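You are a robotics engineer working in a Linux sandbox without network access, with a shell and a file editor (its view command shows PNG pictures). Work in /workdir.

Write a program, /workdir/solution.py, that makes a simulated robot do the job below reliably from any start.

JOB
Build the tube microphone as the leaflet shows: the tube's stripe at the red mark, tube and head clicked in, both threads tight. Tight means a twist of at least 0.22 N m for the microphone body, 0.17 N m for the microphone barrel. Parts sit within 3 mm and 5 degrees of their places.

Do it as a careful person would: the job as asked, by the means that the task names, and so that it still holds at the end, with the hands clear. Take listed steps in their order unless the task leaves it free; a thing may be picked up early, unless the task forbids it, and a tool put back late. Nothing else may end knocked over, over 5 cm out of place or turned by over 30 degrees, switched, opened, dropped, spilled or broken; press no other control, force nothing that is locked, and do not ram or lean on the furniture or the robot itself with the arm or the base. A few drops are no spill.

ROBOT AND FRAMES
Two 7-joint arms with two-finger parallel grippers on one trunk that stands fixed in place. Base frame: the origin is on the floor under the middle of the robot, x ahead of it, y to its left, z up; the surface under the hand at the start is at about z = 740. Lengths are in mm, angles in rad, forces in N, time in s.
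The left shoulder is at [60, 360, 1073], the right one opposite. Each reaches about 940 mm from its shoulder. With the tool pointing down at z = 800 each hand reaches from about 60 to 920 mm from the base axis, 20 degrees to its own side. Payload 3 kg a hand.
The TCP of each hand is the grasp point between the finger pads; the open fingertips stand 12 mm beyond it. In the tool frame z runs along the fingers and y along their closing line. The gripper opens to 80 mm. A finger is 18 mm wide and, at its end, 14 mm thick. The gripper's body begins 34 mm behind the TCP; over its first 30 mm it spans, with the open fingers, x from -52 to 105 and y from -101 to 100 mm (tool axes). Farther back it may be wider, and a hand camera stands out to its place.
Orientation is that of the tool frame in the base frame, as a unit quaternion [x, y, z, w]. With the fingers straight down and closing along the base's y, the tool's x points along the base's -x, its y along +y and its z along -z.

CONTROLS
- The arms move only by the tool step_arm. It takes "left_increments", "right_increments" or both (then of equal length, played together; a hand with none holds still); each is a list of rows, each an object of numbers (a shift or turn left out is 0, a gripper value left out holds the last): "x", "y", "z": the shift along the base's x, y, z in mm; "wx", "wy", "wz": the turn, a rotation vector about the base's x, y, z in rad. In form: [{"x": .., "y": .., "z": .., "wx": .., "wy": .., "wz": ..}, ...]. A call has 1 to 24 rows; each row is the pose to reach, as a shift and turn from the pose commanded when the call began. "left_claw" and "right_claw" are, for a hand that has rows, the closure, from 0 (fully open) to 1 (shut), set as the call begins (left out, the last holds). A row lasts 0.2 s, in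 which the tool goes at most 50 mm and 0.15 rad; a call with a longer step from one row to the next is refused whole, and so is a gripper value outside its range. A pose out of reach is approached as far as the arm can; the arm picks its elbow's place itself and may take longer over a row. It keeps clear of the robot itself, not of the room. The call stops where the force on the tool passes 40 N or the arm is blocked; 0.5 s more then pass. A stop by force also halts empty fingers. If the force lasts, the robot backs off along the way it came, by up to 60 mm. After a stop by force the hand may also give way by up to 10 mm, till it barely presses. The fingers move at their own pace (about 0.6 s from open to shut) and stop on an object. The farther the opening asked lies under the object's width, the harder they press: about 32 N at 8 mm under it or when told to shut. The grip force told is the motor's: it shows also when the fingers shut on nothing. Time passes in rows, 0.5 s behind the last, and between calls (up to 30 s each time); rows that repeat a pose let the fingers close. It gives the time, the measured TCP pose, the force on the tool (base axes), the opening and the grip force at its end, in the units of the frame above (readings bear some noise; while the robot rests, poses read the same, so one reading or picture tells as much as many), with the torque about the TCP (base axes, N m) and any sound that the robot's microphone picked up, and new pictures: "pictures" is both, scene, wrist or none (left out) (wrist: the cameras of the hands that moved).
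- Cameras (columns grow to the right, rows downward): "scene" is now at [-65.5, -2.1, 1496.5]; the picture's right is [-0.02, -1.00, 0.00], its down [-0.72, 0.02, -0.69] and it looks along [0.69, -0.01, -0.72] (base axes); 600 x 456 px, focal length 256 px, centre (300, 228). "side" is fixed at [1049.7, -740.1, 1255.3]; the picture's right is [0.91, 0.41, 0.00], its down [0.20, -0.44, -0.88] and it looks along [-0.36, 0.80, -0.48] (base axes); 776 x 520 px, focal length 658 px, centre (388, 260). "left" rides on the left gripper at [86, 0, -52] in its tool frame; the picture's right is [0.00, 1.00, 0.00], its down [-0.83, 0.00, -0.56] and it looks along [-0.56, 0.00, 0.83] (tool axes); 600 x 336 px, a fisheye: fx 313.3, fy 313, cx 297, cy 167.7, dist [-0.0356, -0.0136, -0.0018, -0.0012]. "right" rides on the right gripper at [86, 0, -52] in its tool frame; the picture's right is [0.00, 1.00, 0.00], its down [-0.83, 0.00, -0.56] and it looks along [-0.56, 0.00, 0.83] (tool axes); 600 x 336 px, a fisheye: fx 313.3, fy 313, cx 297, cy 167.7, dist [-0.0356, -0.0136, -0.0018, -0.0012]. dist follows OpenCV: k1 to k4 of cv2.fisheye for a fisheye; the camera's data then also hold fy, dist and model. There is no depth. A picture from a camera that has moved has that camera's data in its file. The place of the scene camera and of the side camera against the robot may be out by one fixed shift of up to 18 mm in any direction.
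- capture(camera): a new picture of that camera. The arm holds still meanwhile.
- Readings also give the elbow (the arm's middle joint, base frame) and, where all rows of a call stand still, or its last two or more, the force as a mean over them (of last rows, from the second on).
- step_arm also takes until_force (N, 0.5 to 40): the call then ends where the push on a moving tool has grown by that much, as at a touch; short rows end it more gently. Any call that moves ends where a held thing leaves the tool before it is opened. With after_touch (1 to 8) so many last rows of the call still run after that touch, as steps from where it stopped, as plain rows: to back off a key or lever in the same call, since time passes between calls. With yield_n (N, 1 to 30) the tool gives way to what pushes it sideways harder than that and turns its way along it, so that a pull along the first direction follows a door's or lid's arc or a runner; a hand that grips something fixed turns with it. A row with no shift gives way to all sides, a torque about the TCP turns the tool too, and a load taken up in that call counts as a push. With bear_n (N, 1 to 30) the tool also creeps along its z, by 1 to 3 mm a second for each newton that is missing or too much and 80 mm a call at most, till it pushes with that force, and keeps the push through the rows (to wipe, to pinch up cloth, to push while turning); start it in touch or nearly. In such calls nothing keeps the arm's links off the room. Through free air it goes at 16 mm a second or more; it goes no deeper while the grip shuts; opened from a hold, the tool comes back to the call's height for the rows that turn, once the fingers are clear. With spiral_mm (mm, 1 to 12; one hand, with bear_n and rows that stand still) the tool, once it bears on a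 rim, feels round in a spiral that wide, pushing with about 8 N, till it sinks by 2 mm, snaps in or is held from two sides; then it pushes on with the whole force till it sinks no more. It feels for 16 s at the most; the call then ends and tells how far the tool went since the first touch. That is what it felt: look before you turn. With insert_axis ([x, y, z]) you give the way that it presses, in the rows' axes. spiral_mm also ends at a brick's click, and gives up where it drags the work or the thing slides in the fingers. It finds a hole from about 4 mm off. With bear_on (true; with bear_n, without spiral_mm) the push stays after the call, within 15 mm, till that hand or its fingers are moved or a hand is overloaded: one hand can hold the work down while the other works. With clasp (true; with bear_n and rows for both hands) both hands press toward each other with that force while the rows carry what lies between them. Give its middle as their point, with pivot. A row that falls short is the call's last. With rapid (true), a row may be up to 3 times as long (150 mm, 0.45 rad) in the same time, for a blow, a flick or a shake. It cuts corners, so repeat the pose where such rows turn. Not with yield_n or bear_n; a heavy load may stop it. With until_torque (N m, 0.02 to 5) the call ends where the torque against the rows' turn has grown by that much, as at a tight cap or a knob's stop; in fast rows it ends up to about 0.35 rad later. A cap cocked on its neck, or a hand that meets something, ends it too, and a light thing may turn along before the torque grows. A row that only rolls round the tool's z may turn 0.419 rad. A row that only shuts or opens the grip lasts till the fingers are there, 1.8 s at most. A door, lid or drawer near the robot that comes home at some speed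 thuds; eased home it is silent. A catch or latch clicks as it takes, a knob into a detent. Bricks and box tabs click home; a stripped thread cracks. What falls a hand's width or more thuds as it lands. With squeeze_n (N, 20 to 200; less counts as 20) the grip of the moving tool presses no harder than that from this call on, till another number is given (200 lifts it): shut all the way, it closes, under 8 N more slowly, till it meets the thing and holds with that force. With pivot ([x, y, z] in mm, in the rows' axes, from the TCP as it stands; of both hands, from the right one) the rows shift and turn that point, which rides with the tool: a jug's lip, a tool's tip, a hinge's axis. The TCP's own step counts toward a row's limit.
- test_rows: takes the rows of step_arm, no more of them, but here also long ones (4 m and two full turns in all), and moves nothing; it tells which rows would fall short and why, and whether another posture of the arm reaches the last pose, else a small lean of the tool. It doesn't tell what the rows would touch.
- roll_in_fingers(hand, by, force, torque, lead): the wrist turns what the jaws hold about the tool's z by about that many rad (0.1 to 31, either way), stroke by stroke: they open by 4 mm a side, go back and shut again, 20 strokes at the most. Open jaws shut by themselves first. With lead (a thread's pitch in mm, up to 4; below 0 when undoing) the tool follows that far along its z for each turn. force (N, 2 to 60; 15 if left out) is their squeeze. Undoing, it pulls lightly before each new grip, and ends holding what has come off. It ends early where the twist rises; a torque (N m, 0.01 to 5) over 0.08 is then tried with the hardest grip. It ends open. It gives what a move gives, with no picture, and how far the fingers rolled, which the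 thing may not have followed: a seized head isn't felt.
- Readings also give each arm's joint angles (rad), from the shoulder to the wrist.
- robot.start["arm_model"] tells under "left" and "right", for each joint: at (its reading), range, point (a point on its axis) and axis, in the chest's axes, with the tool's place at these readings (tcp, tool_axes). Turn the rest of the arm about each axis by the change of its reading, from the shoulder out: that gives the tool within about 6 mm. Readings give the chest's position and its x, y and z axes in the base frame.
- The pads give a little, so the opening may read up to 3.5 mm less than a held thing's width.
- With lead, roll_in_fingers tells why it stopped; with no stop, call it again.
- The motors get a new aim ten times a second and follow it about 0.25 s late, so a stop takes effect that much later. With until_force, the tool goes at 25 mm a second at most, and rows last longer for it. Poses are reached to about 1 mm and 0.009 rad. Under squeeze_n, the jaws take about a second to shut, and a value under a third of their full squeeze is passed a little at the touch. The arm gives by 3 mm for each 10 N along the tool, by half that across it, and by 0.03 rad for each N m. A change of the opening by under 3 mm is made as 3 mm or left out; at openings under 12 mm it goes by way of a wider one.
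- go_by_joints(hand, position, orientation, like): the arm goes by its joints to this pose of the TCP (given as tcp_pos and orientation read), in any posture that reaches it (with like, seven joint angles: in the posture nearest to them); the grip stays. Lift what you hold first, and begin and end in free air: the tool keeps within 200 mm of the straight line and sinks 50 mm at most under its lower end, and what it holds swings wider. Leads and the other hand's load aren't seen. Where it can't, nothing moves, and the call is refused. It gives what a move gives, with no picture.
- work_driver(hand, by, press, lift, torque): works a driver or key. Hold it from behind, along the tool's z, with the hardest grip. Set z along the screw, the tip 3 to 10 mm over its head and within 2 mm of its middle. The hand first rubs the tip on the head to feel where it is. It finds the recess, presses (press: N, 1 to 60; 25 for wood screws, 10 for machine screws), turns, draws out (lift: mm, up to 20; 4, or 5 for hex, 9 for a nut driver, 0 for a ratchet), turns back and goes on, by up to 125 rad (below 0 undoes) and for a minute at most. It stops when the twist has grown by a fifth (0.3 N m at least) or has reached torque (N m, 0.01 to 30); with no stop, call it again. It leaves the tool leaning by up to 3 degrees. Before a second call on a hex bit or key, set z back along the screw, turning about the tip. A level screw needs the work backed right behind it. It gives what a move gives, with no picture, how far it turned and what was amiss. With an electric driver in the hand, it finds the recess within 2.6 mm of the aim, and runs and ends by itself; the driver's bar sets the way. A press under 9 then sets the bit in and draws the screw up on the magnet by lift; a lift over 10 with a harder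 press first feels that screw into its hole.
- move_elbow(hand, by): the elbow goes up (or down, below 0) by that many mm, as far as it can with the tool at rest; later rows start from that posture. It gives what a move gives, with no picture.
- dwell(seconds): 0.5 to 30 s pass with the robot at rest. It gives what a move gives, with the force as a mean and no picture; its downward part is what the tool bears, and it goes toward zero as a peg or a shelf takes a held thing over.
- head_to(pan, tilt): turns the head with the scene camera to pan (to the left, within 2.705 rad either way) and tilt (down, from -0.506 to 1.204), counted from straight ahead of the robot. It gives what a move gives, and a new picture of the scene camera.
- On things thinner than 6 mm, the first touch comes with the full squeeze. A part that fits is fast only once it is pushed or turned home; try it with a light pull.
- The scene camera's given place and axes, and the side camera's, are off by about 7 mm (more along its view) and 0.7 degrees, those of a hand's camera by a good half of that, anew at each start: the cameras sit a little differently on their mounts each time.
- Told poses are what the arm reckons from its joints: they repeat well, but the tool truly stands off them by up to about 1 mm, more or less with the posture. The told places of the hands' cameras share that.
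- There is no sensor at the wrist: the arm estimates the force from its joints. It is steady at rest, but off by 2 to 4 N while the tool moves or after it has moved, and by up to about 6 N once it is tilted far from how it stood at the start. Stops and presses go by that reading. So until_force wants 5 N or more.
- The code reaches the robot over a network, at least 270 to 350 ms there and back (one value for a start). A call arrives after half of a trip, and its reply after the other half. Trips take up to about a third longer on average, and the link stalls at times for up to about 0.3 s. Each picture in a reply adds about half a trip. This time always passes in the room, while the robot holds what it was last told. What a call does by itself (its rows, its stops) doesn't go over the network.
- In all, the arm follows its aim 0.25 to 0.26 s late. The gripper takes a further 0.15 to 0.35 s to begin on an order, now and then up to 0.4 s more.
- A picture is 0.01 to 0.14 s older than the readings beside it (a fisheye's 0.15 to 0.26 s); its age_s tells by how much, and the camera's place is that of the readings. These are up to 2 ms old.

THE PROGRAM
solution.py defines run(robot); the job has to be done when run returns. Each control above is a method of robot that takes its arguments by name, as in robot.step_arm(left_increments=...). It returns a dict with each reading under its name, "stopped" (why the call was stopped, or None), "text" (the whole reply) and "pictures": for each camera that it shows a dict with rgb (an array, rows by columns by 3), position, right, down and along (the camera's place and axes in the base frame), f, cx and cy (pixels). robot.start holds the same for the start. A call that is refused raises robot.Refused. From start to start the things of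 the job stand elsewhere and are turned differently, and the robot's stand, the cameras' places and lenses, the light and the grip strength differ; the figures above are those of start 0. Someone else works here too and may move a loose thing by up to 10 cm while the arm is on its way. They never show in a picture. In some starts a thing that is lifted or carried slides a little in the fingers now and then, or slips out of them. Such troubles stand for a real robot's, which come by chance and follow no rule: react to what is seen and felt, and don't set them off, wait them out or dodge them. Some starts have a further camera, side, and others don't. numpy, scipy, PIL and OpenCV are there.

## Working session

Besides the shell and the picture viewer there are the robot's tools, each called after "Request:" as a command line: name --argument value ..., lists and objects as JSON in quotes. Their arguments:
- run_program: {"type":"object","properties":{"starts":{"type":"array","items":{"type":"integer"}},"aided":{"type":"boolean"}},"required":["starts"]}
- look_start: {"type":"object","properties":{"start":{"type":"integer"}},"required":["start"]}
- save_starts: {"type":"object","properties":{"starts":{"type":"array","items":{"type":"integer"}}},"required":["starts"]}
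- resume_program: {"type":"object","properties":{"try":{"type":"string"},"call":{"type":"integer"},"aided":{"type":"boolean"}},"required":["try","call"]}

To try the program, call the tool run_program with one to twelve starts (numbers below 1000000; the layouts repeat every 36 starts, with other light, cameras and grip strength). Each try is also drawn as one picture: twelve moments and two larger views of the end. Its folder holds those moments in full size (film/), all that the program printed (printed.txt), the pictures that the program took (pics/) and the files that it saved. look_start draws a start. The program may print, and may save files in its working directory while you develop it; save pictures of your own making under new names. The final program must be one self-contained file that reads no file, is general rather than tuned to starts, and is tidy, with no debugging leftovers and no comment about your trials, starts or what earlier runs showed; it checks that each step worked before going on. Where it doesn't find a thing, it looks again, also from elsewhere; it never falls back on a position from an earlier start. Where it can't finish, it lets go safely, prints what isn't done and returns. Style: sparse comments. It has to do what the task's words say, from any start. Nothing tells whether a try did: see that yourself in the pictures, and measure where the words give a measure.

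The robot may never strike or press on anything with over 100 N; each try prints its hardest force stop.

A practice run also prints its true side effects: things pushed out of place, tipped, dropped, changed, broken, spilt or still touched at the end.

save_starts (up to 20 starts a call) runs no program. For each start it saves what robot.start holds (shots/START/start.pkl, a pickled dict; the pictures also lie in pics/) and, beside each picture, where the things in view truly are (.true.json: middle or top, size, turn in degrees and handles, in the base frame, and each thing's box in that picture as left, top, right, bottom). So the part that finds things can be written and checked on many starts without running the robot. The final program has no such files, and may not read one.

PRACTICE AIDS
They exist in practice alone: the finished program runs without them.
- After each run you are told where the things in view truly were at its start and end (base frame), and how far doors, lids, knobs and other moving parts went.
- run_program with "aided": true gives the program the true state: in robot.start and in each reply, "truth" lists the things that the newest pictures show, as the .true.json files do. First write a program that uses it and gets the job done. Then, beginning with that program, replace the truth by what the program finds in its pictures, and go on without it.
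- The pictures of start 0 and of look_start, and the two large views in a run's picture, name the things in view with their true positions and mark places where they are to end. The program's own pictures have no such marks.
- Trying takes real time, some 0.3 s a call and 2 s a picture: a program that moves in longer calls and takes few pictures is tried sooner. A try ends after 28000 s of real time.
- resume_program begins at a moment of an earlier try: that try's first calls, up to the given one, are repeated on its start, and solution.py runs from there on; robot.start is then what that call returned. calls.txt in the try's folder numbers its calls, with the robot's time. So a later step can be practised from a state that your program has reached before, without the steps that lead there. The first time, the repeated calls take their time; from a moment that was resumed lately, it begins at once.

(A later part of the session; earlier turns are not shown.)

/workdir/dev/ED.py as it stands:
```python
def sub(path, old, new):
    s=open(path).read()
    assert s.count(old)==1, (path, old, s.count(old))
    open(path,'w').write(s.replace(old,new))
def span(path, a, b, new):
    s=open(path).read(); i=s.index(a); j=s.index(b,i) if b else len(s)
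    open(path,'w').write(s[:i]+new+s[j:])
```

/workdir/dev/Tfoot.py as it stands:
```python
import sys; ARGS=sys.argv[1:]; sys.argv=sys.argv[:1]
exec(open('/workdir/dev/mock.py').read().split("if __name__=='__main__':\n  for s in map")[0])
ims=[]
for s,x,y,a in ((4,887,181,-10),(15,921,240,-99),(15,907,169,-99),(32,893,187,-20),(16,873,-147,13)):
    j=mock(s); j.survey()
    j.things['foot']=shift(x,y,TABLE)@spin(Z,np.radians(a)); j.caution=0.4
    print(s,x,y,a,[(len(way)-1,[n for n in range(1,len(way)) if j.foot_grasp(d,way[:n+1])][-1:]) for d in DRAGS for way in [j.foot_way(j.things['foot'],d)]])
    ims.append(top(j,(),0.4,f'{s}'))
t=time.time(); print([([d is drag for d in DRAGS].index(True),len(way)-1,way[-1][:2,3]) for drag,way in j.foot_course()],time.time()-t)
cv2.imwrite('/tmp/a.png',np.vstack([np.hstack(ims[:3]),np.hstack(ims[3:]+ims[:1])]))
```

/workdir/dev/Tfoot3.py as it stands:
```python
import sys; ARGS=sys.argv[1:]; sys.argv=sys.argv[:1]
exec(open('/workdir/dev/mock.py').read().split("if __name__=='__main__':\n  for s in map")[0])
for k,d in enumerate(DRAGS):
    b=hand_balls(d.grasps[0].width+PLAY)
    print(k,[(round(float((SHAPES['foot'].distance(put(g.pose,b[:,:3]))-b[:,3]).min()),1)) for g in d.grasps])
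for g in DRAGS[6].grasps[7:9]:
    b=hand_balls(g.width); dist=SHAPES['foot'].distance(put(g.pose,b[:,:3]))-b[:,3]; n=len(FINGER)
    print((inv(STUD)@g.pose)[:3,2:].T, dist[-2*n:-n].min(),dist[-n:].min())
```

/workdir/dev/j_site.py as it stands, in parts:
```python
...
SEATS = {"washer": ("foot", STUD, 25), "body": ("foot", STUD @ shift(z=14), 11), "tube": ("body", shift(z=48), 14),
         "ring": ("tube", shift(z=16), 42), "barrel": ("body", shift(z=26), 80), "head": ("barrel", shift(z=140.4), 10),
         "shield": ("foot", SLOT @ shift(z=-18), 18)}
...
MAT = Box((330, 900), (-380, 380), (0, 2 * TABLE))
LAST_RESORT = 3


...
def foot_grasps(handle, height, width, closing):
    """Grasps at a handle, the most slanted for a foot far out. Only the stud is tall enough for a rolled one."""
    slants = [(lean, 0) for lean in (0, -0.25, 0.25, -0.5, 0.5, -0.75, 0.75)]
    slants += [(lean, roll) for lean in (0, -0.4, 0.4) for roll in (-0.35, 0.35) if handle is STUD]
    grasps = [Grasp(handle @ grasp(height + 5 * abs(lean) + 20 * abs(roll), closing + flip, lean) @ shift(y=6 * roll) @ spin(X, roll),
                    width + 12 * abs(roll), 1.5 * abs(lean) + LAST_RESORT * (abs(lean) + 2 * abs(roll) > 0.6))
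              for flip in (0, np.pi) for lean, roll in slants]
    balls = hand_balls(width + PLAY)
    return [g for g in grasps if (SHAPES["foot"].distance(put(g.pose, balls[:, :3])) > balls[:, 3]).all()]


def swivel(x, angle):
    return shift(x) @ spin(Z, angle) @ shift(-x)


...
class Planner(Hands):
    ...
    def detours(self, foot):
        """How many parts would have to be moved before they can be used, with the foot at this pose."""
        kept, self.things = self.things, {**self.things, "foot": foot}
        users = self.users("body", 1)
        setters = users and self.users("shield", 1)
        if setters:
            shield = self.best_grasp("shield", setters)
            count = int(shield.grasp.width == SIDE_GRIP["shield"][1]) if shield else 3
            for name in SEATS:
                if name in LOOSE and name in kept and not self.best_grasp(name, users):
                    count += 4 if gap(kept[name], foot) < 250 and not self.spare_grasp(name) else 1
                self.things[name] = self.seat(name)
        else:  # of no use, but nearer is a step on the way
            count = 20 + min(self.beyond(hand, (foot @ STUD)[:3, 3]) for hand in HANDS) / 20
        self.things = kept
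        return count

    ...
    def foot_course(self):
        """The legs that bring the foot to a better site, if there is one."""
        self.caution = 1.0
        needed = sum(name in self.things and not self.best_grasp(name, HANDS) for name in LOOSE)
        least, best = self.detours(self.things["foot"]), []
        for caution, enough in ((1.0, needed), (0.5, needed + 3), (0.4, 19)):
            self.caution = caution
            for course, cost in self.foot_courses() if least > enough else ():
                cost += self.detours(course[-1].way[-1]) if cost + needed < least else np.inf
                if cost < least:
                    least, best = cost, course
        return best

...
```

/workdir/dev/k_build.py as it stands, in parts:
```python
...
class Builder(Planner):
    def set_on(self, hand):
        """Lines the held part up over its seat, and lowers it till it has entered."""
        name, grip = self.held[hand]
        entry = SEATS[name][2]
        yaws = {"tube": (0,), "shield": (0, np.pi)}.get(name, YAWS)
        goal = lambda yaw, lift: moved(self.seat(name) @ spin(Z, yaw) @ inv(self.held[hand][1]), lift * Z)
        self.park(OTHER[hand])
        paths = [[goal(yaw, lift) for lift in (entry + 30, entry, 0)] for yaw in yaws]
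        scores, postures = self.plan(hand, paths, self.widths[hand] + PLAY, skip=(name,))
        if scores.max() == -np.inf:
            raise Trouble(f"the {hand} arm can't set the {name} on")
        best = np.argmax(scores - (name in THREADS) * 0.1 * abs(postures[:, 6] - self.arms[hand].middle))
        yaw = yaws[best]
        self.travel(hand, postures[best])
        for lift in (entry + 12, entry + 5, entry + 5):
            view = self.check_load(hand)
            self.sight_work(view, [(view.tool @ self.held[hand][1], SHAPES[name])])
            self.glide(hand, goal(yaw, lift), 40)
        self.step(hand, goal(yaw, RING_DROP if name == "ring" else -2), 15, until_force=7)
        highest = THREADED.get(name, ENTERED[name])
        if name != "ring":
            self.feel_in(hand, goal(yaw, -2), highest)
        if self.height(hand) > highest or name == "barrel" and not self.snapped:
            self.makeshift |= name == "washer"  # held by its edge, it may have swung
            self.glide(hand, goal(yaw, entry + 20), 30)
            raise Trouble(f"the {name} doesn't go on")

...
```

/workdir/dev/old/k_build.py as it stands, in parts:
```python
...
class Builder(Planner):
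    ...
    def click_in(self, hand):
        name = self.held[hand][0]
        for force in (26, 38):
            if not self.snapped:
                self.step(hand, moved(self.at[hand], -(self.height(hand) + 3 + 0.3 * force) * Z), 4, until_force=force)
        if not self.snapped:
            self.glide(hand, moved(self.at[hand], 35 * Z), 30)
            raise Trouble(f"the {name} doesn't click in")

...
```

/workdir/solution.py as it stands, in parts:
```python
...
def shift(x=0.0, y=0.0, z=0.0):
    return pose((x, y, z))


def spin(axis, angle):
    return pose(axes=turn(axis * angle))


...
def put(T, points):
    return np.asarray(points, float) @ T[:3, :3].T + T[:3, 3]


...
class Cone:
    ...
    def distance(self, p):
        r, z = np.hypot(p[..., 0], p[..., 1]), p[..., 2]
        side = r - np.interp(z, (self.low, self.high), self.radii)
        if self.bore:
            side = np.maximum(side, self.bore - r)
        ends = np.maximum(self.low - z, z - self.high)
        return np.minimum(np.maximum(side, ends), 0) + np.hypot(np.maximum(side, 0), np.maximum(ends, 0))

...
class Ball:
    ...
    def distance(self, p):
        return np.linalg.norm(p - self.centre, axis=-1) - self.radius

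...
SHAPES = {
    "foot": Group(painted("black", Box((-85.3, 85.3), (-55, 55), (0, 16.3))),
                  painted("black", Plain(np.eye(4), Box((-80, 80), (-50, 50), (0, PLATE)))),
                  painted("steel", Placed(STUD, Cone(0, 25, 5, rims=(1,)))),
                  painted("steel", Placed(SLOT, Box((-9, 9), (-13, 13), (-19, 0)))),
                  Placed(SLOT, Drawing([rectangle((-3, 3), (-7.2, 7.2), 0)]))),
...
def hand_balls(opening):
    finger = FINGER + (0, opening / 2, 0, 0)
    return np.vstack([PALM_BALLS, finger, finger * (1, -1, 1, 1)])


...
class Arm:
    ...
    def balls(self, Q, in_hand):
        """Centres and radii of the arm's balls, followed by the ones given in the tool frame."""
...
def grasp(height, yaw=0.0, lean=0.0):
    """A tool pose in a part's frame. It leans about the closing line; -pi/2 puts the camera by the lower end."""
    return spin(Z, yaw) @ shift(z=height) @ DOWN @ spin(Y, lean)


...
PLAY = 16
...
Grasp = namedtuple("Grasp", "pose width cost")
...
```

```bash
cd /workdir/dev; python3 - <<'EOF'
from ED import *
sub('k_build.py','''        name, grip = self.held[hand]
        entry = SEATS[name][2]
''','''        name = self.held[hand][0]
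        entry = SEATS[name][2]
''')
span('j_site.py','    grasps = [Grasp(handle @ grasp(height + 5','def swivel','''    grasps, balls = [], hand_balls(width + PLAY)
    for flip in (0, np.pi):
        for lean, roll in slants:
            G = handle @ grasp(height + 5 * abs(lean) + 20 * abs(roll), closing + flip, lean) @ shift(y=6 * roll) @ spin(X, roll)
            cost = 1.5 * abs(lean) + LAST_RESORT * (abs(lean) > 0.5 or roll != 0)
            if (SHAPES["foot"].distance(put(G, balls[:, :3])) > balls[:, 3]).all():
                grasps.append(Grasp(G, width + 12 * abs(roll), cost))
    return grasps


''')
sub('j_site.py','LAST_RESORT = 3\n','LAST_RESORT = 3  # the cost of a grasp that is used only where no other reaches\n')
sub('j_site.py','''        least, best = self.detours(self.things["foot"]), []
        for caution, enough in ((1.0, needed), (0.5, needed + 3), (0.4, 19)):''','''        least, best = self.detours(self.things["foot"]), []
        for caution, enough in ((1.0, needed), (0.5, needed + 3), (0.4, USELESS - 1)):''')
sub('j_site.py','count = 20 + min(','count = USELESS + min(')
sub('j_site.py','LAST_RESORT = 3  #','USELESS = 20  # what a site counts in detours if no hand can build there\nLAST_RESORT = 3  #')
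EOF
./build.sh; sed -n 1,45p j_site.py; python3 Tfoot3.py; python3 Tfoot.py | tail -2; FOOT=1 python3 mock.py 9 35; mkdir -p old12; cp [a-k]_*.py old12/; cp ../solution.py solution_final080.py; grep -n "dlog\|DBG\|open(" ../solution.py | head
```

```text
# ---------------------------------------------------------------- choosing where to build

# What each part sits on, where, and how far above that it enters.
SEATS = {"washer": ("foot", STUD, 25), "body": ("foot", STUD @ shift(z=14), 11), "tube": ("body", shift(z=48), 14),
         "ring": ("tube", shift(z=16), 42), "barrel": ("body", shift(z=26), 80), "head": ("barrel", shift(z=140.4), 10),
         "shield": ("foot", SLOT @ shift(z=-18), 18)}
SOLE = lattice(np.linspace(-85, 85, 9), np.linspace(-55, 55, 6), (8,), 0)[:, :3]
MAT = Box((330, 900), (-380, 380), (0, 2 * TABLE))
USELESS = 20  # what a site counts in detours if no hand can build there
LAST_RESORT = 3  # the cost of a grasp that is used only where no other reaches


def soles(poses):
    return SOLE @ poses[:, :3, :3].mT + poses[:, None, :3, 3]


def foot_grasps(handle, height, width, closing):
    """Grasps at a handle, the most slanted for a foot far out. Only the stud is tall enough for a rolled one."""
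    slants = [(lean, 0) for lean in (0, -0.25, 0.25, -0.5, 0.5, -0.75, 0.75)]
    slants += [(lean, roll) for lean in (0, -0.4, 0.4) for roll in (-0.35, 0.35) if handle is STUD]
    grasps, balls = [], hand_balls(width + PLAY)
    for flip in (0, np.pi):
        for lean, roll in slants:
            G = handle @ grasp(height + 5 * abs(lean) + 20 * abs(roll), closing + flip, lean) @ shift(y=6 * roll) @ spin(X, roll)
            cost = 1.5 * abs(lean) + LAST_RESORT * (abs(lean) > 0.5 or roll != 0)
            if (SHAPES["foot"].distance(put(G, balls[:, :3])) > balls[:, 3]).all():
                grasps.append(Grasp(G, width + 12 * abs(roll), cost))
    return grasps


def swivel(x, angle):
    return shift(x) @ spin(Z, angle) @ shift(-x)


# The heavy foot slips unless it is dragged along the fingers' closing line: lengthwise, or sideways, which swivels it.
Drag = namedtuple("Drag", "grasps stride cost")
DRAGS = [*(Drag(foot_grasps(SLOT, -4, 26, 0), swivel(-72, angle), 0.2) for angle in (-0.15, 0.15)),
         *(Drag(foot_grasps(SLOT, -4, 18, np.pi / 2), shift(length), 0.2) for length in (-18, 18)),
         *(Drag(foot_grasps(STUD, 14, 10, 0), swivel(122, angle), 0.35) for angle in (-0.12, 0.12)),
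         Drag(foot_grasps(STUD, 14, 10, np.pi / 2), shift(-18), 0.3)]
Leg = namedtuple("Leg", "drag way")
LIFT = 3  # keeps the foot's edge from digging in

0 [3.0, 3.0, 3.0, 0.4, 3.7, 5.1, 3.0, 3.0, 3.0, 3.7, 3.7, 5.1, 5.1]
1 [3.0, 3.0, 3.0, 0.4, 3.7, 5.1, 3.0, 3.0, 3.0, 3.7, 3.7, 5.1, 5.1]
2 [3.0, 3.0, 3.0, 3.7, 3.7, 5.1, 5.1, 3.0, 3.0, 3.0, 3.7, 3.7, 5.1, 5.1]
3 [3.0, 3.0, 3.0, 3.7, 3.7, 5.1, 5.1, 3.0, 3.0, 3.0, 3.7, 3.7, 5.1, 5.1]
4 [2.0, 2.0, 2.0, 2.7, 2.7, 4.1, 4.1, 1.3, 1.3, 2.3, 2.3, 2.3, 2.3, 2.0, 2.0, 2.0, 2.7, 4.1, 1.3, 1.3, 2.3, 2.3, 2.3, 2.3]
5 [2.0, 2.0, 2.0, 2.7, 2.7, 4.1, 4.1, 1.3, 1.3, 2.3, 2.3, 2.3, 2.3, 2.0, 2.0, 2.0, 2.7, 4.1, 1.3, 1.3, 2.3, 2.3, 2.3, 2.3]
6 [2.0, 2.0, 2.0, 2.7, 2.7, 4.1, 4.1, 1.3, 1.3, 2.3, 2.3, 2.3, 2.3, 2.0, 2.0, 2.0, 2.7, 2.7, 4.1, 4.1, 1.3, 1.3, 2.3, 2.3, 2.3, 2.3]
[[-0.34  0.   -0.94]
 [ 2.1  -0.   21.  ]] 1.3832929163857184 2.405620248917751
[[ 0.34  0.   -0.94]
 [-2.1   0.   21.  ]] 2.405620248917751 1.3832929163857202
16 873 -147 13 [(12, [2]), (12, [2]), (7, []), (0, []), (3, [3]), (0, []), (7, [7])]
[(6, 2, array([ 837.92, -155.1 ])), (1, 12, array([ 736.06, -106.65]))] 8.065447330474854
 9 11 60 d21.9(8s) | Bt-5 | Bs+3 | d0.0(2s)
35 14 48 d2.0(11s) | St-8 | d0.0(2s)
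```

Request:
run_program --starts '[415,416,417,418,419,420,421,422,423,424,425,426]'

```text
start 415: the program ran to its end; ended at 1079 s after 473 calls; force stops 0; side effects: none; picture: runs/080_start415/film.png
truly, at the start (base frame, mm): microphone foot middle [734.0, 15.0, 762.0], turned -19.0 degrees; shock washer middle [525.0, -123.0, 747.0], turned 51.0 degrees; tube damper ring middle [526.0, 432.0, 746.0], turned -74.0 degrees; pop shield middle [590.0, 482.0, 852.0], turned 90.0 degrees; microphone body middle [584.0, -15.0, 764.0], turned 137.0 degrees; microphone tube middle [534.0, 216.0, 756.0], turned -125.0 degrees; microphone barrel middle [858.0, -148.0, 766.0], turned -5.0 degrees; capsule head middle [738.0, 317.0, 765.0], turned -179.0 degrees; leaflet middle [361.0, 130.0, 873.0], turned 90.0 degrees
truly, at the end (base frame, mm): microphone foot middle [736.0, 60.0, 762.0], turned 15.0 degrees; shock washer middle [706.0, 52.0, 766.0], turned 64.0 degrees; tube damper ring middle [707.0, 52.0, 844.0], turned -166.0 degrees; pop shield middle [786.0, 73.0, 871.0], turned 15.0 degrees; microphone body middle [707.0, 52.0, 797.0], turned -31.0 degrees; microphone tube middle [707.0, 52.0, 843.0], turned -31.0 degrees; microphone barrel middle [707.0, 52.0, 851.0], turned -69.0 degrees; capsule head middle [707.0, 52.0, 928.0], turned 31.0 degrees; drum head middle [440.0, -505.0, 809.0], turned -90.0 degrees; drum shell middle [495.0, -790.0, 790.0], turned -90.0 degrees
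Trouble with the barrel: the barrel has slipped out of the fingers.
Trouble with the barrel: the barrel has slipped out of the fingers.
The microphone is built.

start 416: the program ran to its end; ended at 1023 s after 442 calls; force stops 0; side effects: none; picture: runs/080_start416/film.png
truly, at the start (base frame, mm): microphone foot middle [814.0, 91.0, 762.0], turned 131.0 degrees; shock washer middle [555.0, -47.0, 747.0], turned 90.0 degrees; tube damper ring middle [516.0, 332.0, 746.0], turned -114.0 degrees; pop shield middle [590.0, 432.0, 852.0], turned 90.0 degrees; microphone body middle [574.0, 213.0, 764.0], turned 139.0 degrees; microphone tube middle [752.0, 273.0, 756.0], turned -147.0 degrees; microphone barrel middle [631.0, 63.0, 766.0], turned 30.0 degrees; capsule head middle [790.0, 410.0, 765.0], turned -29.0 degrees; leaflet middle [361.0, 80.0, 873.0], turned 90.0 degrees
truly, at the end (base frame, mm): microphone foot middle [741.0, 124.0, 762.0], turned 108.0 degrees; shock washer middle [751.0, 96.0, 766.0], turned 78.0 degrees; tube damper ring middle [750.0, 96.0, 844.0], turned -177.0 degrees; pop shield middle [725.0, 174.0, 871.0], turned 108.0 degrees; microphone body middle [751.0, 96.0, 797.0], turned 57.0 degrees; microphone tube middle [751.0, 96.0, 843.0], turned 57.0 degrees; microphone barrel middle [751.0, 96.0, 851.0], turned -78.0 degrees; capsule head middle [751.0, 95.0, 928.0], turned -31.0 degrees; drum head middle [440.0, -555.0, 809.0], turned -90.0 degrees
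The microphone is built.

start 417: the program ran to its end; ended at 975 s after 393 calls; force stops 0; side effects: none; picture: runs/080_start417/film.png
truly, at the start (base frame, mm): microphone foot middle [763.0, -55.0, 762.0], turned -52.0 degrees; shock washer middle [675.0, -273.0, 747.0], turned -131.0 degrees; tube damper ring middle [711.0, 108.0, 746.0], turned -103.0 degrees; pop shield middle [590.0, 332.0, 852.0], turned 90.0 degrees; microphone body middle [569.0, -41.0, 764.0], turned 26.0 degrees; microphone tube middle [542.0, 187.0, 756.0], turned 150.0 degrees; microphone barrel middle [553.0, -216.0, 766.0], turned -137.0 degrees; capsule head middle [763.0, 226.0, 765.0], turned -177.0 degrees; leaflet middle [396.0, 93.0, 873.0], turned 86.0 degrees
truly, at the end (base frame, mm): microphone foot middle [679.0, 1.0, 762.0], turned -51.0 degrees; shock washer middle [660.0, 24.0, 766.0], turned -104.0 degrees; tube damper ring middle [661.0, 24.0, 844.0], turned -133.0 degrees; pop shield middle [712.0, -40.0, 871.0], turned 129.0 degrees; microphone body middle [660.0, 24.0, 797.0], turned -134.0 degrees; microphone tube middle [660.0, 24.0, 843.0], turned -133.0 degrees; microphone barrel middle [660.0, 24.0, 851.0], turned -89.0 degrees; capsule head middle [661.0, 24.0, 928.0], turned 13.0 degrees; drum head middle [440.0, -655.0, 809.0], turned -90.0 degrees
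Trouble with the foot: the foot isn't where it was.
The microphone is built.

start 418: the program ran to its end; ended at 961 s after 412 calls; force stops 0; side effects: none; picture: runs/080_start418/film.png
truly, at the start (base frame, mm): microphone foot middle [513.0, 6.0, 762.0], turned -130.0 degrees; shock washer middle [678.0, 230.0, 747.0], turned 3.0 degrees; tube damper ring middle [480.0, -236.0, 746.0], turned 83.0 degrees; pop shield middle [710.0, -282.0, 852.0], turned -90.0 degrees; microphone body middle [596.0, 215.0, 764.0], turned 162.0 degrees; microphone tube middle [773.0, -226.0, 756.0], turned -16.0 degrees; microphone barrel middle [693.0, 67.0, 766.0], turned 67.0 degrees; capsule head middle [703.0, -335.0, 765.0], turned -89.0 degrees; leaflet middle [918.0, 25.0, 873.0], turned -88.0 degrees
truly, at the end (base frame, mm): microphone foot middle [512.0, 7.0, 762.0], turned -129.0 degrees; shock washer middle [531.0, 31.0, 766.0], turned -21.0 degrees; tube damper ring middle [531.0, 30.0, 844.0], turned 52.0 degrees; pop shield middle [479.0, -33.0, 871.0], turned -130.0 degrees; microphone body middle [531.0, 30.0, 797.0], turned -120.0 degrees; microphone tube middle [531.0, 30.0, 843.0], turned -120.0 degrees; microphone barrel middle [531.0, 30.0, 851.0], turned 60.0 degrees; capsule head middle [531.0, 30.0, 928.0], turned 64.0 degrees
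The microphone is built.

start 419: the program ran to its end; ended at 807 s after 345 calls; force stops 0; side effects: none; picture: runs/080_start419/film.png
truly, at the start (base frame, mm): microphone foot middle [746.0, -52.0, 762.0], turned -152.0 degrees; shock washer middle [703.0, 86.0, 747.0], turned 40.0 degrees; tube damper ring middle [573.0, 44.0, 746.0], turned 5.0 degrees; pop shield middle [590.0, 432.0, 852.0], turned 90.0 degrees; microphone body middle [697.0, -186.0, 764.0], turned -8.0 degrees; microphone tube middle [670.0, 311.0, 756.0], turned 171.0 degrees; microphone barrel middle [609.0, -243.0, 766.0], turned 69.0 degrees; capsule head middle [793.0, 339.0, 765.0], turned 40.0 degrees; leaflet middle [410.0, 97.0, 873.0], turned 91.0 degrees; drum head middle [440.0, -555.0, 809.0], turned -90.0 degrees
truly, at the end (base frame, mm): microphone foot middle [746.0, -52.0, 762.0], turned -153.0 degrees; shock washer middle [772.0, -38.0, 766.0], turned 22.0 degrees; tube damper ring middle [772.0, -39.0, 844.0], turned -52.0 degrees; pop shield middle [699.0, -76.0, 871.0], turned 27.0 degrees; microphone body middle [772.0, -38.0, 797.0], turned -26.0 degrees; microphone tube middle [772.0, -38.0, 843.0], turned -25.0 degrees; microphone barrel middle [772.0, -38.0, 851.0], turned 64.0 degrees; capsule head middle [773.0, -38.0, 928.0], turned 28.0 degrees; drum head middle [440.0, -555.0, 809.0], turned -90.0 degrees
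The microphone is built.

start 420: the program ran to its end; ended at 1874 s after 789 calls; force stops 1, the hardest at 40 N; side effects: none; picture: runs/080_start420/film.png
truly, at the start (base frame, mm): microphone foot middle [792.0, -191.0, 762.0], turned 19.0 degrees; shock washer middle [825.0, -336.0, 747.0], turned -93.0 degrees; tube damper ring middle [845.0, -63.0, 746.0], turned -17.0 degrees; pop shield middle [640.0, 282.0, 852.0], turned 90.0 degrees; microphone body middle [618.0, -91.0, 764.0], turned -171.0 degrees; microphone tube middle [626.0, 43.0, 756.0], turned -70.0 degrees; microphone barrel middle [608.0, -335.0, 766.0], turned -39.0 degrees; capsule head middle [805.0, 47.0, 765.0], turned -112.0 degrees; leaflet middle [405.0, -92.0, 873.0], turned 91.0 degrees; drum head middle [490.0, -705.0, 809.0], turned -90.0 degrees
truly, at the end (base frame, mm): microphone foot middle [731.0, -156.0, 762.0], turned 91.0 degrees; shock washer middle [731.0, -186.0, 766.0], turned -40.0 degrees; tube damper ring middle [731.0, -186.0, 844.0], turned -54.0 degrees; pop shield middle [730.0, -104.0, 871.0], turned -89.0 degrees; microphone body middle [732.0, -186.0, 797.0], turned 37.0 degrees; microphone tube middle [732.0, -186.0, 843.0], turned 36.0 degrees; microphone barrel middle [732.0, -186.0, 851.0], turned 52.0 degrees; capsule head middle [732.0, -186.0, 928.0], turned -98.0 degrees; drum head middle [490.0, -705.0, 809.0], turned -90.0 degrees
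Trouble with the foot: stopped in row 3 (right hand): the force on the tool passed its limit at 40 N (the readings are from after the stop); the commanded pose is now the measured one.
Trouble with the washer: the washer isn't where it was.
Trouble with the barrel: the barrel has slipped out of the fingers.
Trouble with the barrel: the barrel has slipped out of the fingers.
Trouble with the head: the head has slipped out of the fingers.
Trouble with the head: no hand can take the head.
The microphone is built.

start 421: the program ran to its end; ended at 883 s after 380 calls; force stops 0; side effects: none; picture: runs/080_start421/film.png
truly, at the start (base frame, mm): microphone foot middle [492.0, 44.0, 762.0], turned -94.0 degrees; shock washer middle [771.0, 12.0, 747.0], turned -133.0 degrees; tube damper ring middle [725.0, -124.0, 746.0], turned -177.0 degrees; pop shield middle [760.0, -432.0, 852.0], turned -90.0 degrees; microphone body middle [650.0, 113.0, 764.0], turned -174.0 degrees; microphone tube middle [686.0, -250.0, 756.0], turned 146.0 degrees; microphone barrel middle [685.0, -34.0, 766.0], turned -88.0 degrees; capsule head middle [897.0, -313.0, 760.0], turned 160.0 degrees; leaflet middle [950.0, 37.0, 873.0], turned -95.0 degrees
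truly, at the end (base frame, mm): microphone foot middle [491.0, 45.0, 762.0], turned -94.0 degrees; shock washer middle [492.0, 75.0, 766.0], turned 163.0 degrees; tube damper ring middle [492.0, 75.0, 844.0], turned 179.0 degrees; pop shield middle [487.0, -7.0, 871.0], turned -93.0 degrees; microphone body middle [493.0, 75.0, 797.0], turned -80.0 degrees; microphone tube middle [493.0, 75.0, 843.0], turned -80.0 degrees; microphone barrel middle [493.0, 75.0, 851.0], turned -94.0 degrees; capsule head middle [492.0, 75.0, 928.0], turned -171.0 degrees
Trouble with the ring: the ring doesn't sit in its place.
The microphone is built.

start 422: the program ran to its end; ended at 1227 s after 552 calls; force stops 0; side effects: none; picture: runs/080_start422/film.png
truly, at the start (base frame, mm): microphone foot middle [769.0, 127.0, 762.0], turned 130.0 degrees; shock washer middle [587.0, 22.0, 747.0], turned -63.0 degrees; tube damper ring middle [576.0, 169.0, 746.0], turned -105.0 degrees; pop shield middle [590.0, 482.0, 852.0], turned 90.0 degrees; microphone body middle [663.0, -23.0, 764.0], turned -16.0 degrees; microphone tube middle [559.0, 249.0, 756.0], turned -152.0 degrees; microphone barrel middle [856.0, -88.0, 766.0], turned 15.0 degrees; capsule head middle [759.0, 441.0, 765.0], turned -25.0 degrees; leaflet middle [380.0, 106.0, 873.0], turned 86.0 degrees
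truly, at the end (base frame, mm): microphone foot middle [671.0, 132.0, 762.0], turned 55.0 degrees; shock washer middle [653.0, 108.0, 766.0], turned -59.0 degrees; tube damper ring middle [653.0, 108.0, 844.0], turned -117.0 degrees; pop shield middle [701.0, 175.0, 871.0], turned 55.0 degrees; microphone body middle [653.0, 108.0, 797.0], turned 48.0 degrees; microphone tube middle [653.0, 108.0, 843.0], turned 51.0 degrees; microphone barrel middle [653.0, 108.0, 851.0], turned -152.0 degrees; capsule head middle [653.0, 108.0, 928.0], turned -94.0 degrees; drum head middle [440.0, -505.0, 809.0], turned -90.0 degrees; drum shell middle [495.0, -790.0, 790.0], turned -90.0 degrees
Trouble with the ring: the fingers didn't get hold of the ring.
Trouble with the ring: the ring doesn't sit in its place.
Trouble with the barrel: the barrel has slipped out of the fingers.
The microphone is built.

start 423: the program ran to its end; ended at 824 s after 359 calls; force stops 0; side effects: none; picture: runs/080_start423/film.png
truly, at the start (base frame, mm): microphone foot middle [419.0, 81.0, 762.0], turned -84.0 degrees; shock washer middle [674.0, 376.0, 747.0], turned -25.0 degrees; tube damper ring middle [542.0, -282.0, 746.0], turned 171.0 degrees; pop shield middle [660.0, -332.0, 852.0], turned -90.0 degrees; microphone body middle [444.0, 296.0, 764.0], turned -56.0 degrees; microphone tube middle [547.0, -174.0, 756.0], turned -63.0 degrees; microphone barrel middle [648.0, -62.0, 766.0], turned -163.0 degrees; capsule head middle [427.0, -175.0, 765.0], turned 13.0 degrees
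truly, at the end (base frame, mm): microphone foot middle [418.0, 81.0, 762.0], turned -83.0 degrees; shock washer middle [415.0, 112.0, 766.0], turned -66.0 degrees; tube damper ring middle [415.0, 111.0, 844.0], turned -152.0 degrees; pop shield middle [424.0, 30.0, 871.0], turned -83.0 degrees; microphone body middle [415.0, 111.0, 797.0], turned 125.0 degrees; microphone tube middle [415.0, 111.0, 843.0], turned 125.0 degrees; microphone barrel middle [415.0, 111.0, 851.0], turned -107.0 degrees; capsule head middle [415.0, 111.0, 927.0], turned 27.0 degrees
The microphone is built.

start 424: the program ran to its end; ended at 837 s after 352 calls; force stops 1, the hardest at 41 N; side effects: none; picture: runs/080_start424/film.png
truly, at the start (base frame, mm): microphone foot middle [642.0, -67.0, 762.0], turned 154.0 degrees; shock washer middle [833.0, 46.0, 747.0], turned -33.0 degrees; tube damper ring middle [534.0, 89.0, 746.0], turned -27.0 degrees; pop shield middle [590.0, 332.0, 852.0], turned 90.0 degrees; microphone body middle [580.0, -371.0, 764.0], turned -143.0 degrees; microphone tube middle [586.0, 92.0, 756.0], turned 52.0 degrees; microphone barrel middle [812.0, -112.0, 766.0], turned -63.0 degrees; capsule head middle [745.0, 232.0, 765.0], turned -89.0 degrees; leaflet middle [378.0, -72.0, 873.0], turned 88.0 degrees; drum head middle [440.0, -655.0, 809.0], turned -90.0 degrees
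truly, at the end (base frame, mm): microphone foot middle [641.0, -68.0, 762.0], turned 152.0 degrees; shock washer middle [667.0, -82.0, 766.0], turned -45.0 degrees; tube damper ring middle [668.0, -82.0, 844.0], turned -44.0 degrees; pop shield middle [595.0, -44.0, 871.0], turned 152.0 degrees; microphone body middle [668.0, -82.0, 797.0], turned 85.0 degrees; microphone tube middle [668.0, -82.0, 843.0], turned 86.0 degrees; microphone barrel middle [668.0, -82.0, 851.0], turned -79.0 degrees; capsule head middle [668.0, -82.0, 928.0], turned 18.0 degrees; drum head middle [440.0, -655.0, 809.0], turned -90.0 degrees
Trouble with the ring: the ring doesn't sit in its place.
The microphone is built.

start 425: the program ran to its end; ended at 1089 s after 460 calls; force stops 0; side effects: none; picture: runs/080_start425/film.png
truly, at the start (base frame, mm): microphone foot middle [688.0, -104.0, 762.0], turned 179.0 degrees; shock washer middle [511.0, 27.0, 747.0], turned 118.0 degrees; tube damper ring middle [451.0, -100.0, 746.0], turned -68.0 degrees; pop shield middle [660.0, -432.0, 852.0], turned -90.0 degrees; microphone body middle [544.0, -57.0, 764.0], turned 4.0 degrees; microphone tube middle [429.0, -237.0, 756.0], turned 69.0 degrees; microphone barrel middle [641.0, 119.0, 766.0], turned 49.0 degrees; capsule head middle [505.0, -472.0, 765.0], turned 75.0 degrees; leaflet middle [889.0, -80.0, 873.0], turned -90.0 degrees
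truly, at the end (base frame, mm): microphone foot middle [677.0, -43.0, 762.0], turned -180.0 degrees; shock washer middle [707.0, -43.0, 766.0], turned 133.0 degrees; tube damper ring middle [706.0, -42.0, 844.0], turned -124.0 degrees; pop shield middle [625.0, -43.0, 871.0], turned 0.0 degrees; microphone body middle [707.0, -43.0, 797.0], turned 16.0 degrees; microphone tube middle [707.0, -43.0, 843.0], turned 18.0 degrees; microphone barrel middle [707.0, -43.0, 851.0], turned 63.0 degrees; capsule head middle [707.0, -43.0, 928.0], turned 63.0 degrees
Trouble with the head: the head has slipped out of the fingers.
The microphone is built.

start 426: the program ran to its end; ended at 1371 s after 589 calls; force stops 0; side effects: none; picture: runs/080_start426/film.png
truly, at the start (base frame, mm): microphone foot middle [742.0, 53.0, 762.0], turned -28.0 degrees; shock washer middle [728.0, -248.0, 747.0], turned 13.0 degrees; tube damper ring middle [600.0, 81.0, 746.0], turned 12.0 degrees; pop shield middle [590.0, 382.0, 852.0], turned 90.0 degrees; microphone body middle [533.0, 94.0, 764.0], turned 5.0 degrees; microphone tube middle [537.0, 262.0, 758.0], turned -153.0 degrees; microphone barrel middle [654.0, -139.0, 766.0], turned -48.0 degrees; capsule head middle [502.0, 358.0, 765.0], turned 93.0 degrees; leaflet middle [363.0, 67.0, 873.0], turned 92.0 degrees; drum head middle [440.0, -605.0, 809.0], turned -90.0 degrees
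truly, at the end (base frame, mm): microphone foot middle [702.0, 8.0, 762.0], turned -76.0 degrees; shock washer middle [695.0, 37.0, 766.0], turned 58.0 degrees; tube damper ring middle [695.0, 38.0, 844.0], turned -16.0 degrees; pop shield middle [715.0, -42.0, 871.0], turned 104.0 degrees; microphone body middle [695.0, 37.0, 797.0], turned 61.0 degrees; microphone tube middle [695.0, 37.0, 843.0], turned 62.0 degrees; microphone barrel middle [695.0, 37.0, 851.0], turned -88.0 degrees; capsule head middle [695.0, 37.0, 928.0], turned -72.0 degrees; drum head middle [440.0, -605.0, 809.0], turned -90.0 degrees
Trouble with the body: the body has slipped out of the fingers.
Trouble with the tube: the tube isn't where it was.
Trouble with the head: the head has slipped out of the fingers.
The microphone is built.
```

View /workdir/runs/080_start420/film.png

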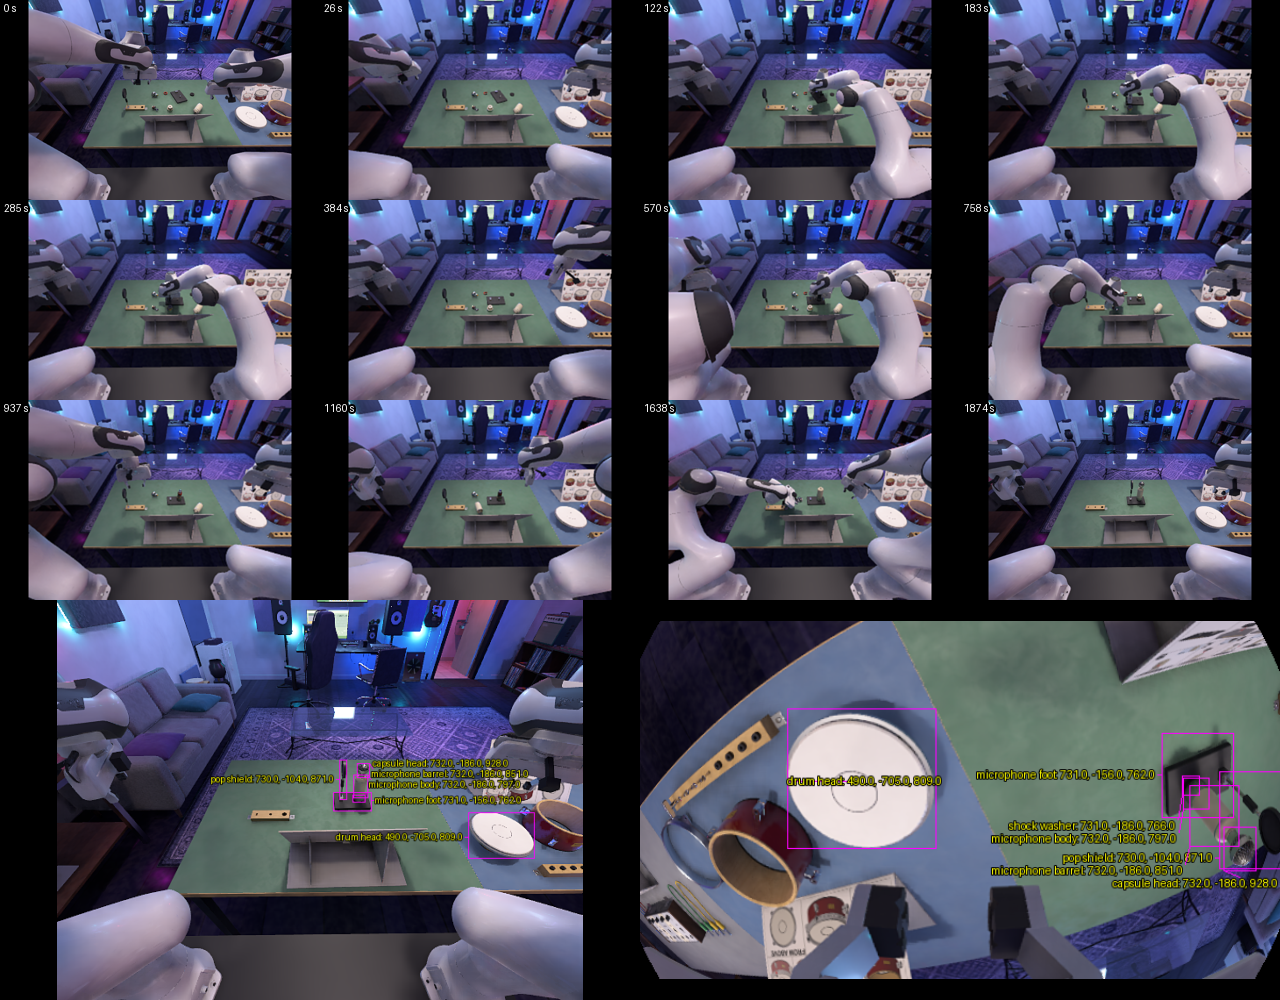

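View /workdir/runs/080_start422/film.png

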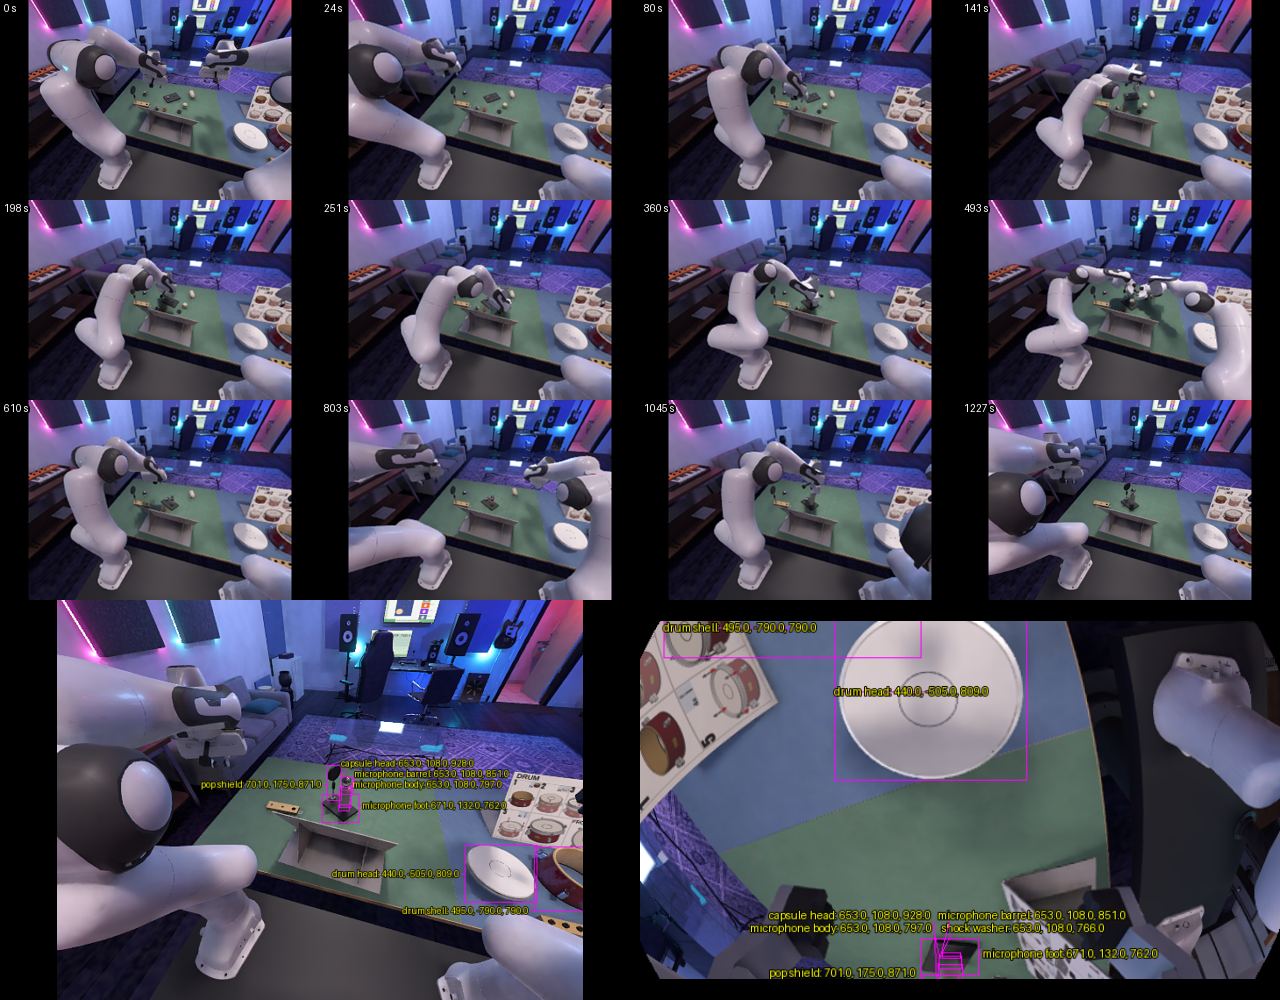

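```bash
cd /workdir; cmp solution.py dev/solution_final080.py && cmp solution.py runs/080_start426/solution.py && echo "final file is the tested one"; grep -n "#" solution.py | grep -v "^[0-9]*:# -----" | cut -c1-190
```

```text
final file is the tested one
29:SETBACKS = (Trouble, LookupError, ValueError)  # the last two come of pictures that show nothing to fit to
98:# Each gives its distance to points, and its outline from an eye as points with tangents.
436:# Each has z along its axis as built.
472:EASEL = Group(Drawing([[(x, y, z) for x in (-213, 213) for y, z in ((-98, 0), (56, 266), (100, 0))]]))  # the leaflet's corners
477:# Rise, roll and tilt where a part lies unevenly.
488:# The ways a thing can rest on the table, the usual one first.
508:# Middle and spread of brightness, redness and blueness, as logarithms against the lit mat.
558:    ys = span[span < -20] if name == "leaflet" else span  # the leaflet hides what is behind it
631:        match = self.match(T) * (self.name != "head" or T[2, 2] < 0.5)  # else its stem would be in the table
632:        return T, np.sqrt(match * share * (share if len(self.views) == 1 else match))  # close up, edges tell more
641:        if self.name == "foot":  # only the edges of its small fittings tell one end from the other
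643:        if self.name == "shield":  # the hoop tells nothing of which way the stem lies
684:STRETCH = 0.55  # the elbow is straight a little under this angle
686:# Balls (link, x, y, z, radius) that cover the right arm with room to spare; the left one is its mirror image.
800:LET_SLIP = "left the tool"  # a move also ends with these words when the part has only stirred in the fingers
815:        self.held = {}  # hand: (part, its pose in the tool frame)
817:        self.caution = 1.0  # share of the usual berth that the arms keep
818:        self.random, self.whim = np.random.default_rng(0), 0.0  # whim makes a second try differ from the first
923:            if higher is None:  # near a singular posture, a straight lift swings the whole arm
1051:        for _ in range(4 if abs(self.opening(hand) - opening) > 1 else 0):  # a stop by force undoes the order
1126:        places = [foot @ shift(x, y, PLATE) for x in range(-72, 73, 24) for y in range(-48, 49, 24)]  # black on black
1203:        self.confirm("tube", views)  # from afar its glass hardly shows, nor so which way it lies
1249:        if name == "barrel":  # its two ends look much alike
1257:# Height of the grasp point on a part, and the width there: from its top end, and from its side.
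1265:HELD = (2, 2, 2, 1e-4, 0.05, 1e-4)  # a part's freedom in the fingers, as the other hand's camera sees it
1266:# How parts may shift in the fingers: they slide down, and the head's ball also rolls.
1269:END_FOR_END = shift(z=88) @ spin(X, np.pi)  # lays the barrel's mouth on its shoulder
1349:    makeshift = False  # whether the held part has to be set down and taken anew
1436:        if name == "tube" and grip[2, 2] < -0.98:  # from above, its glass can look nearer than the grasp allows
1438:        if share > 0.35 and name != "ring":  # the ring is squeezed out of its shape
1481:                tipped = [spot @ ROLLS[k] @ RESTS[name][1]] if name == "head" else []  # it may sink onto its stem
1485:                    for force in (6, 18):  # a part that hangs askew touches early, and is pressed flat
1638:# What each part sits on, where, and how far above that it enters.
1644:USELESS = 20  # what a site counts in detours if no hand can build there
1645:LAST_RESORT = 3  # the cost of a grasp that is used only where no other reaches
1670:# The heavy foot slips unless it is dragged along the fingers' closing line: lengthwise, or sideways, which swivels it.
1677:LIFT = 3  # keeps the foot's edge from digging in
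1710:        else:  # of no use, but nearer is a step on the way
1772:        self.caution = 0.3  # less than the course was planned with
1778:        lift = LIFT if abs(G[2, 1]) < 0.1 else -1  # rolled fingers would ride up the stud
1804:# How far above its seat a part may stand once it has entered, before it is pushed or screwed home.
1807:# Where the fingertips can press on a part: its top, and their opening.
1809:RING_DROP = 30  # pinched, the ring is oval and would jam on the glass; let go this high, it slides down by itself
1810:THREADED = {"ring": RING_DROP + 4, "washer": 20, "shield": 6}  # this low, they can no longer fall off
1881:            self.makeshift |= name == "washer"  # held by its edge, it may have swung
1890:        if self.held[hand][0] == "shield":  # too limber to be slid about, it is lifted and set down a little aside
1951:        for turns, squeeze in ((2.5, 25), (2.5, 25), (1, 32), (1, 200), (1, 25)):  # a harder grip shakes the reading
2046:        if name == "barrel" and not self.snapped:  # the tube was heard to come out
2051:        if self.stands_at(name, view) > (ENTERED[name] if entered else 4.5):  # driven home twice, touch outweighs sight
2056:            self.snapped = False  # from here on the sounds are the head's
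```

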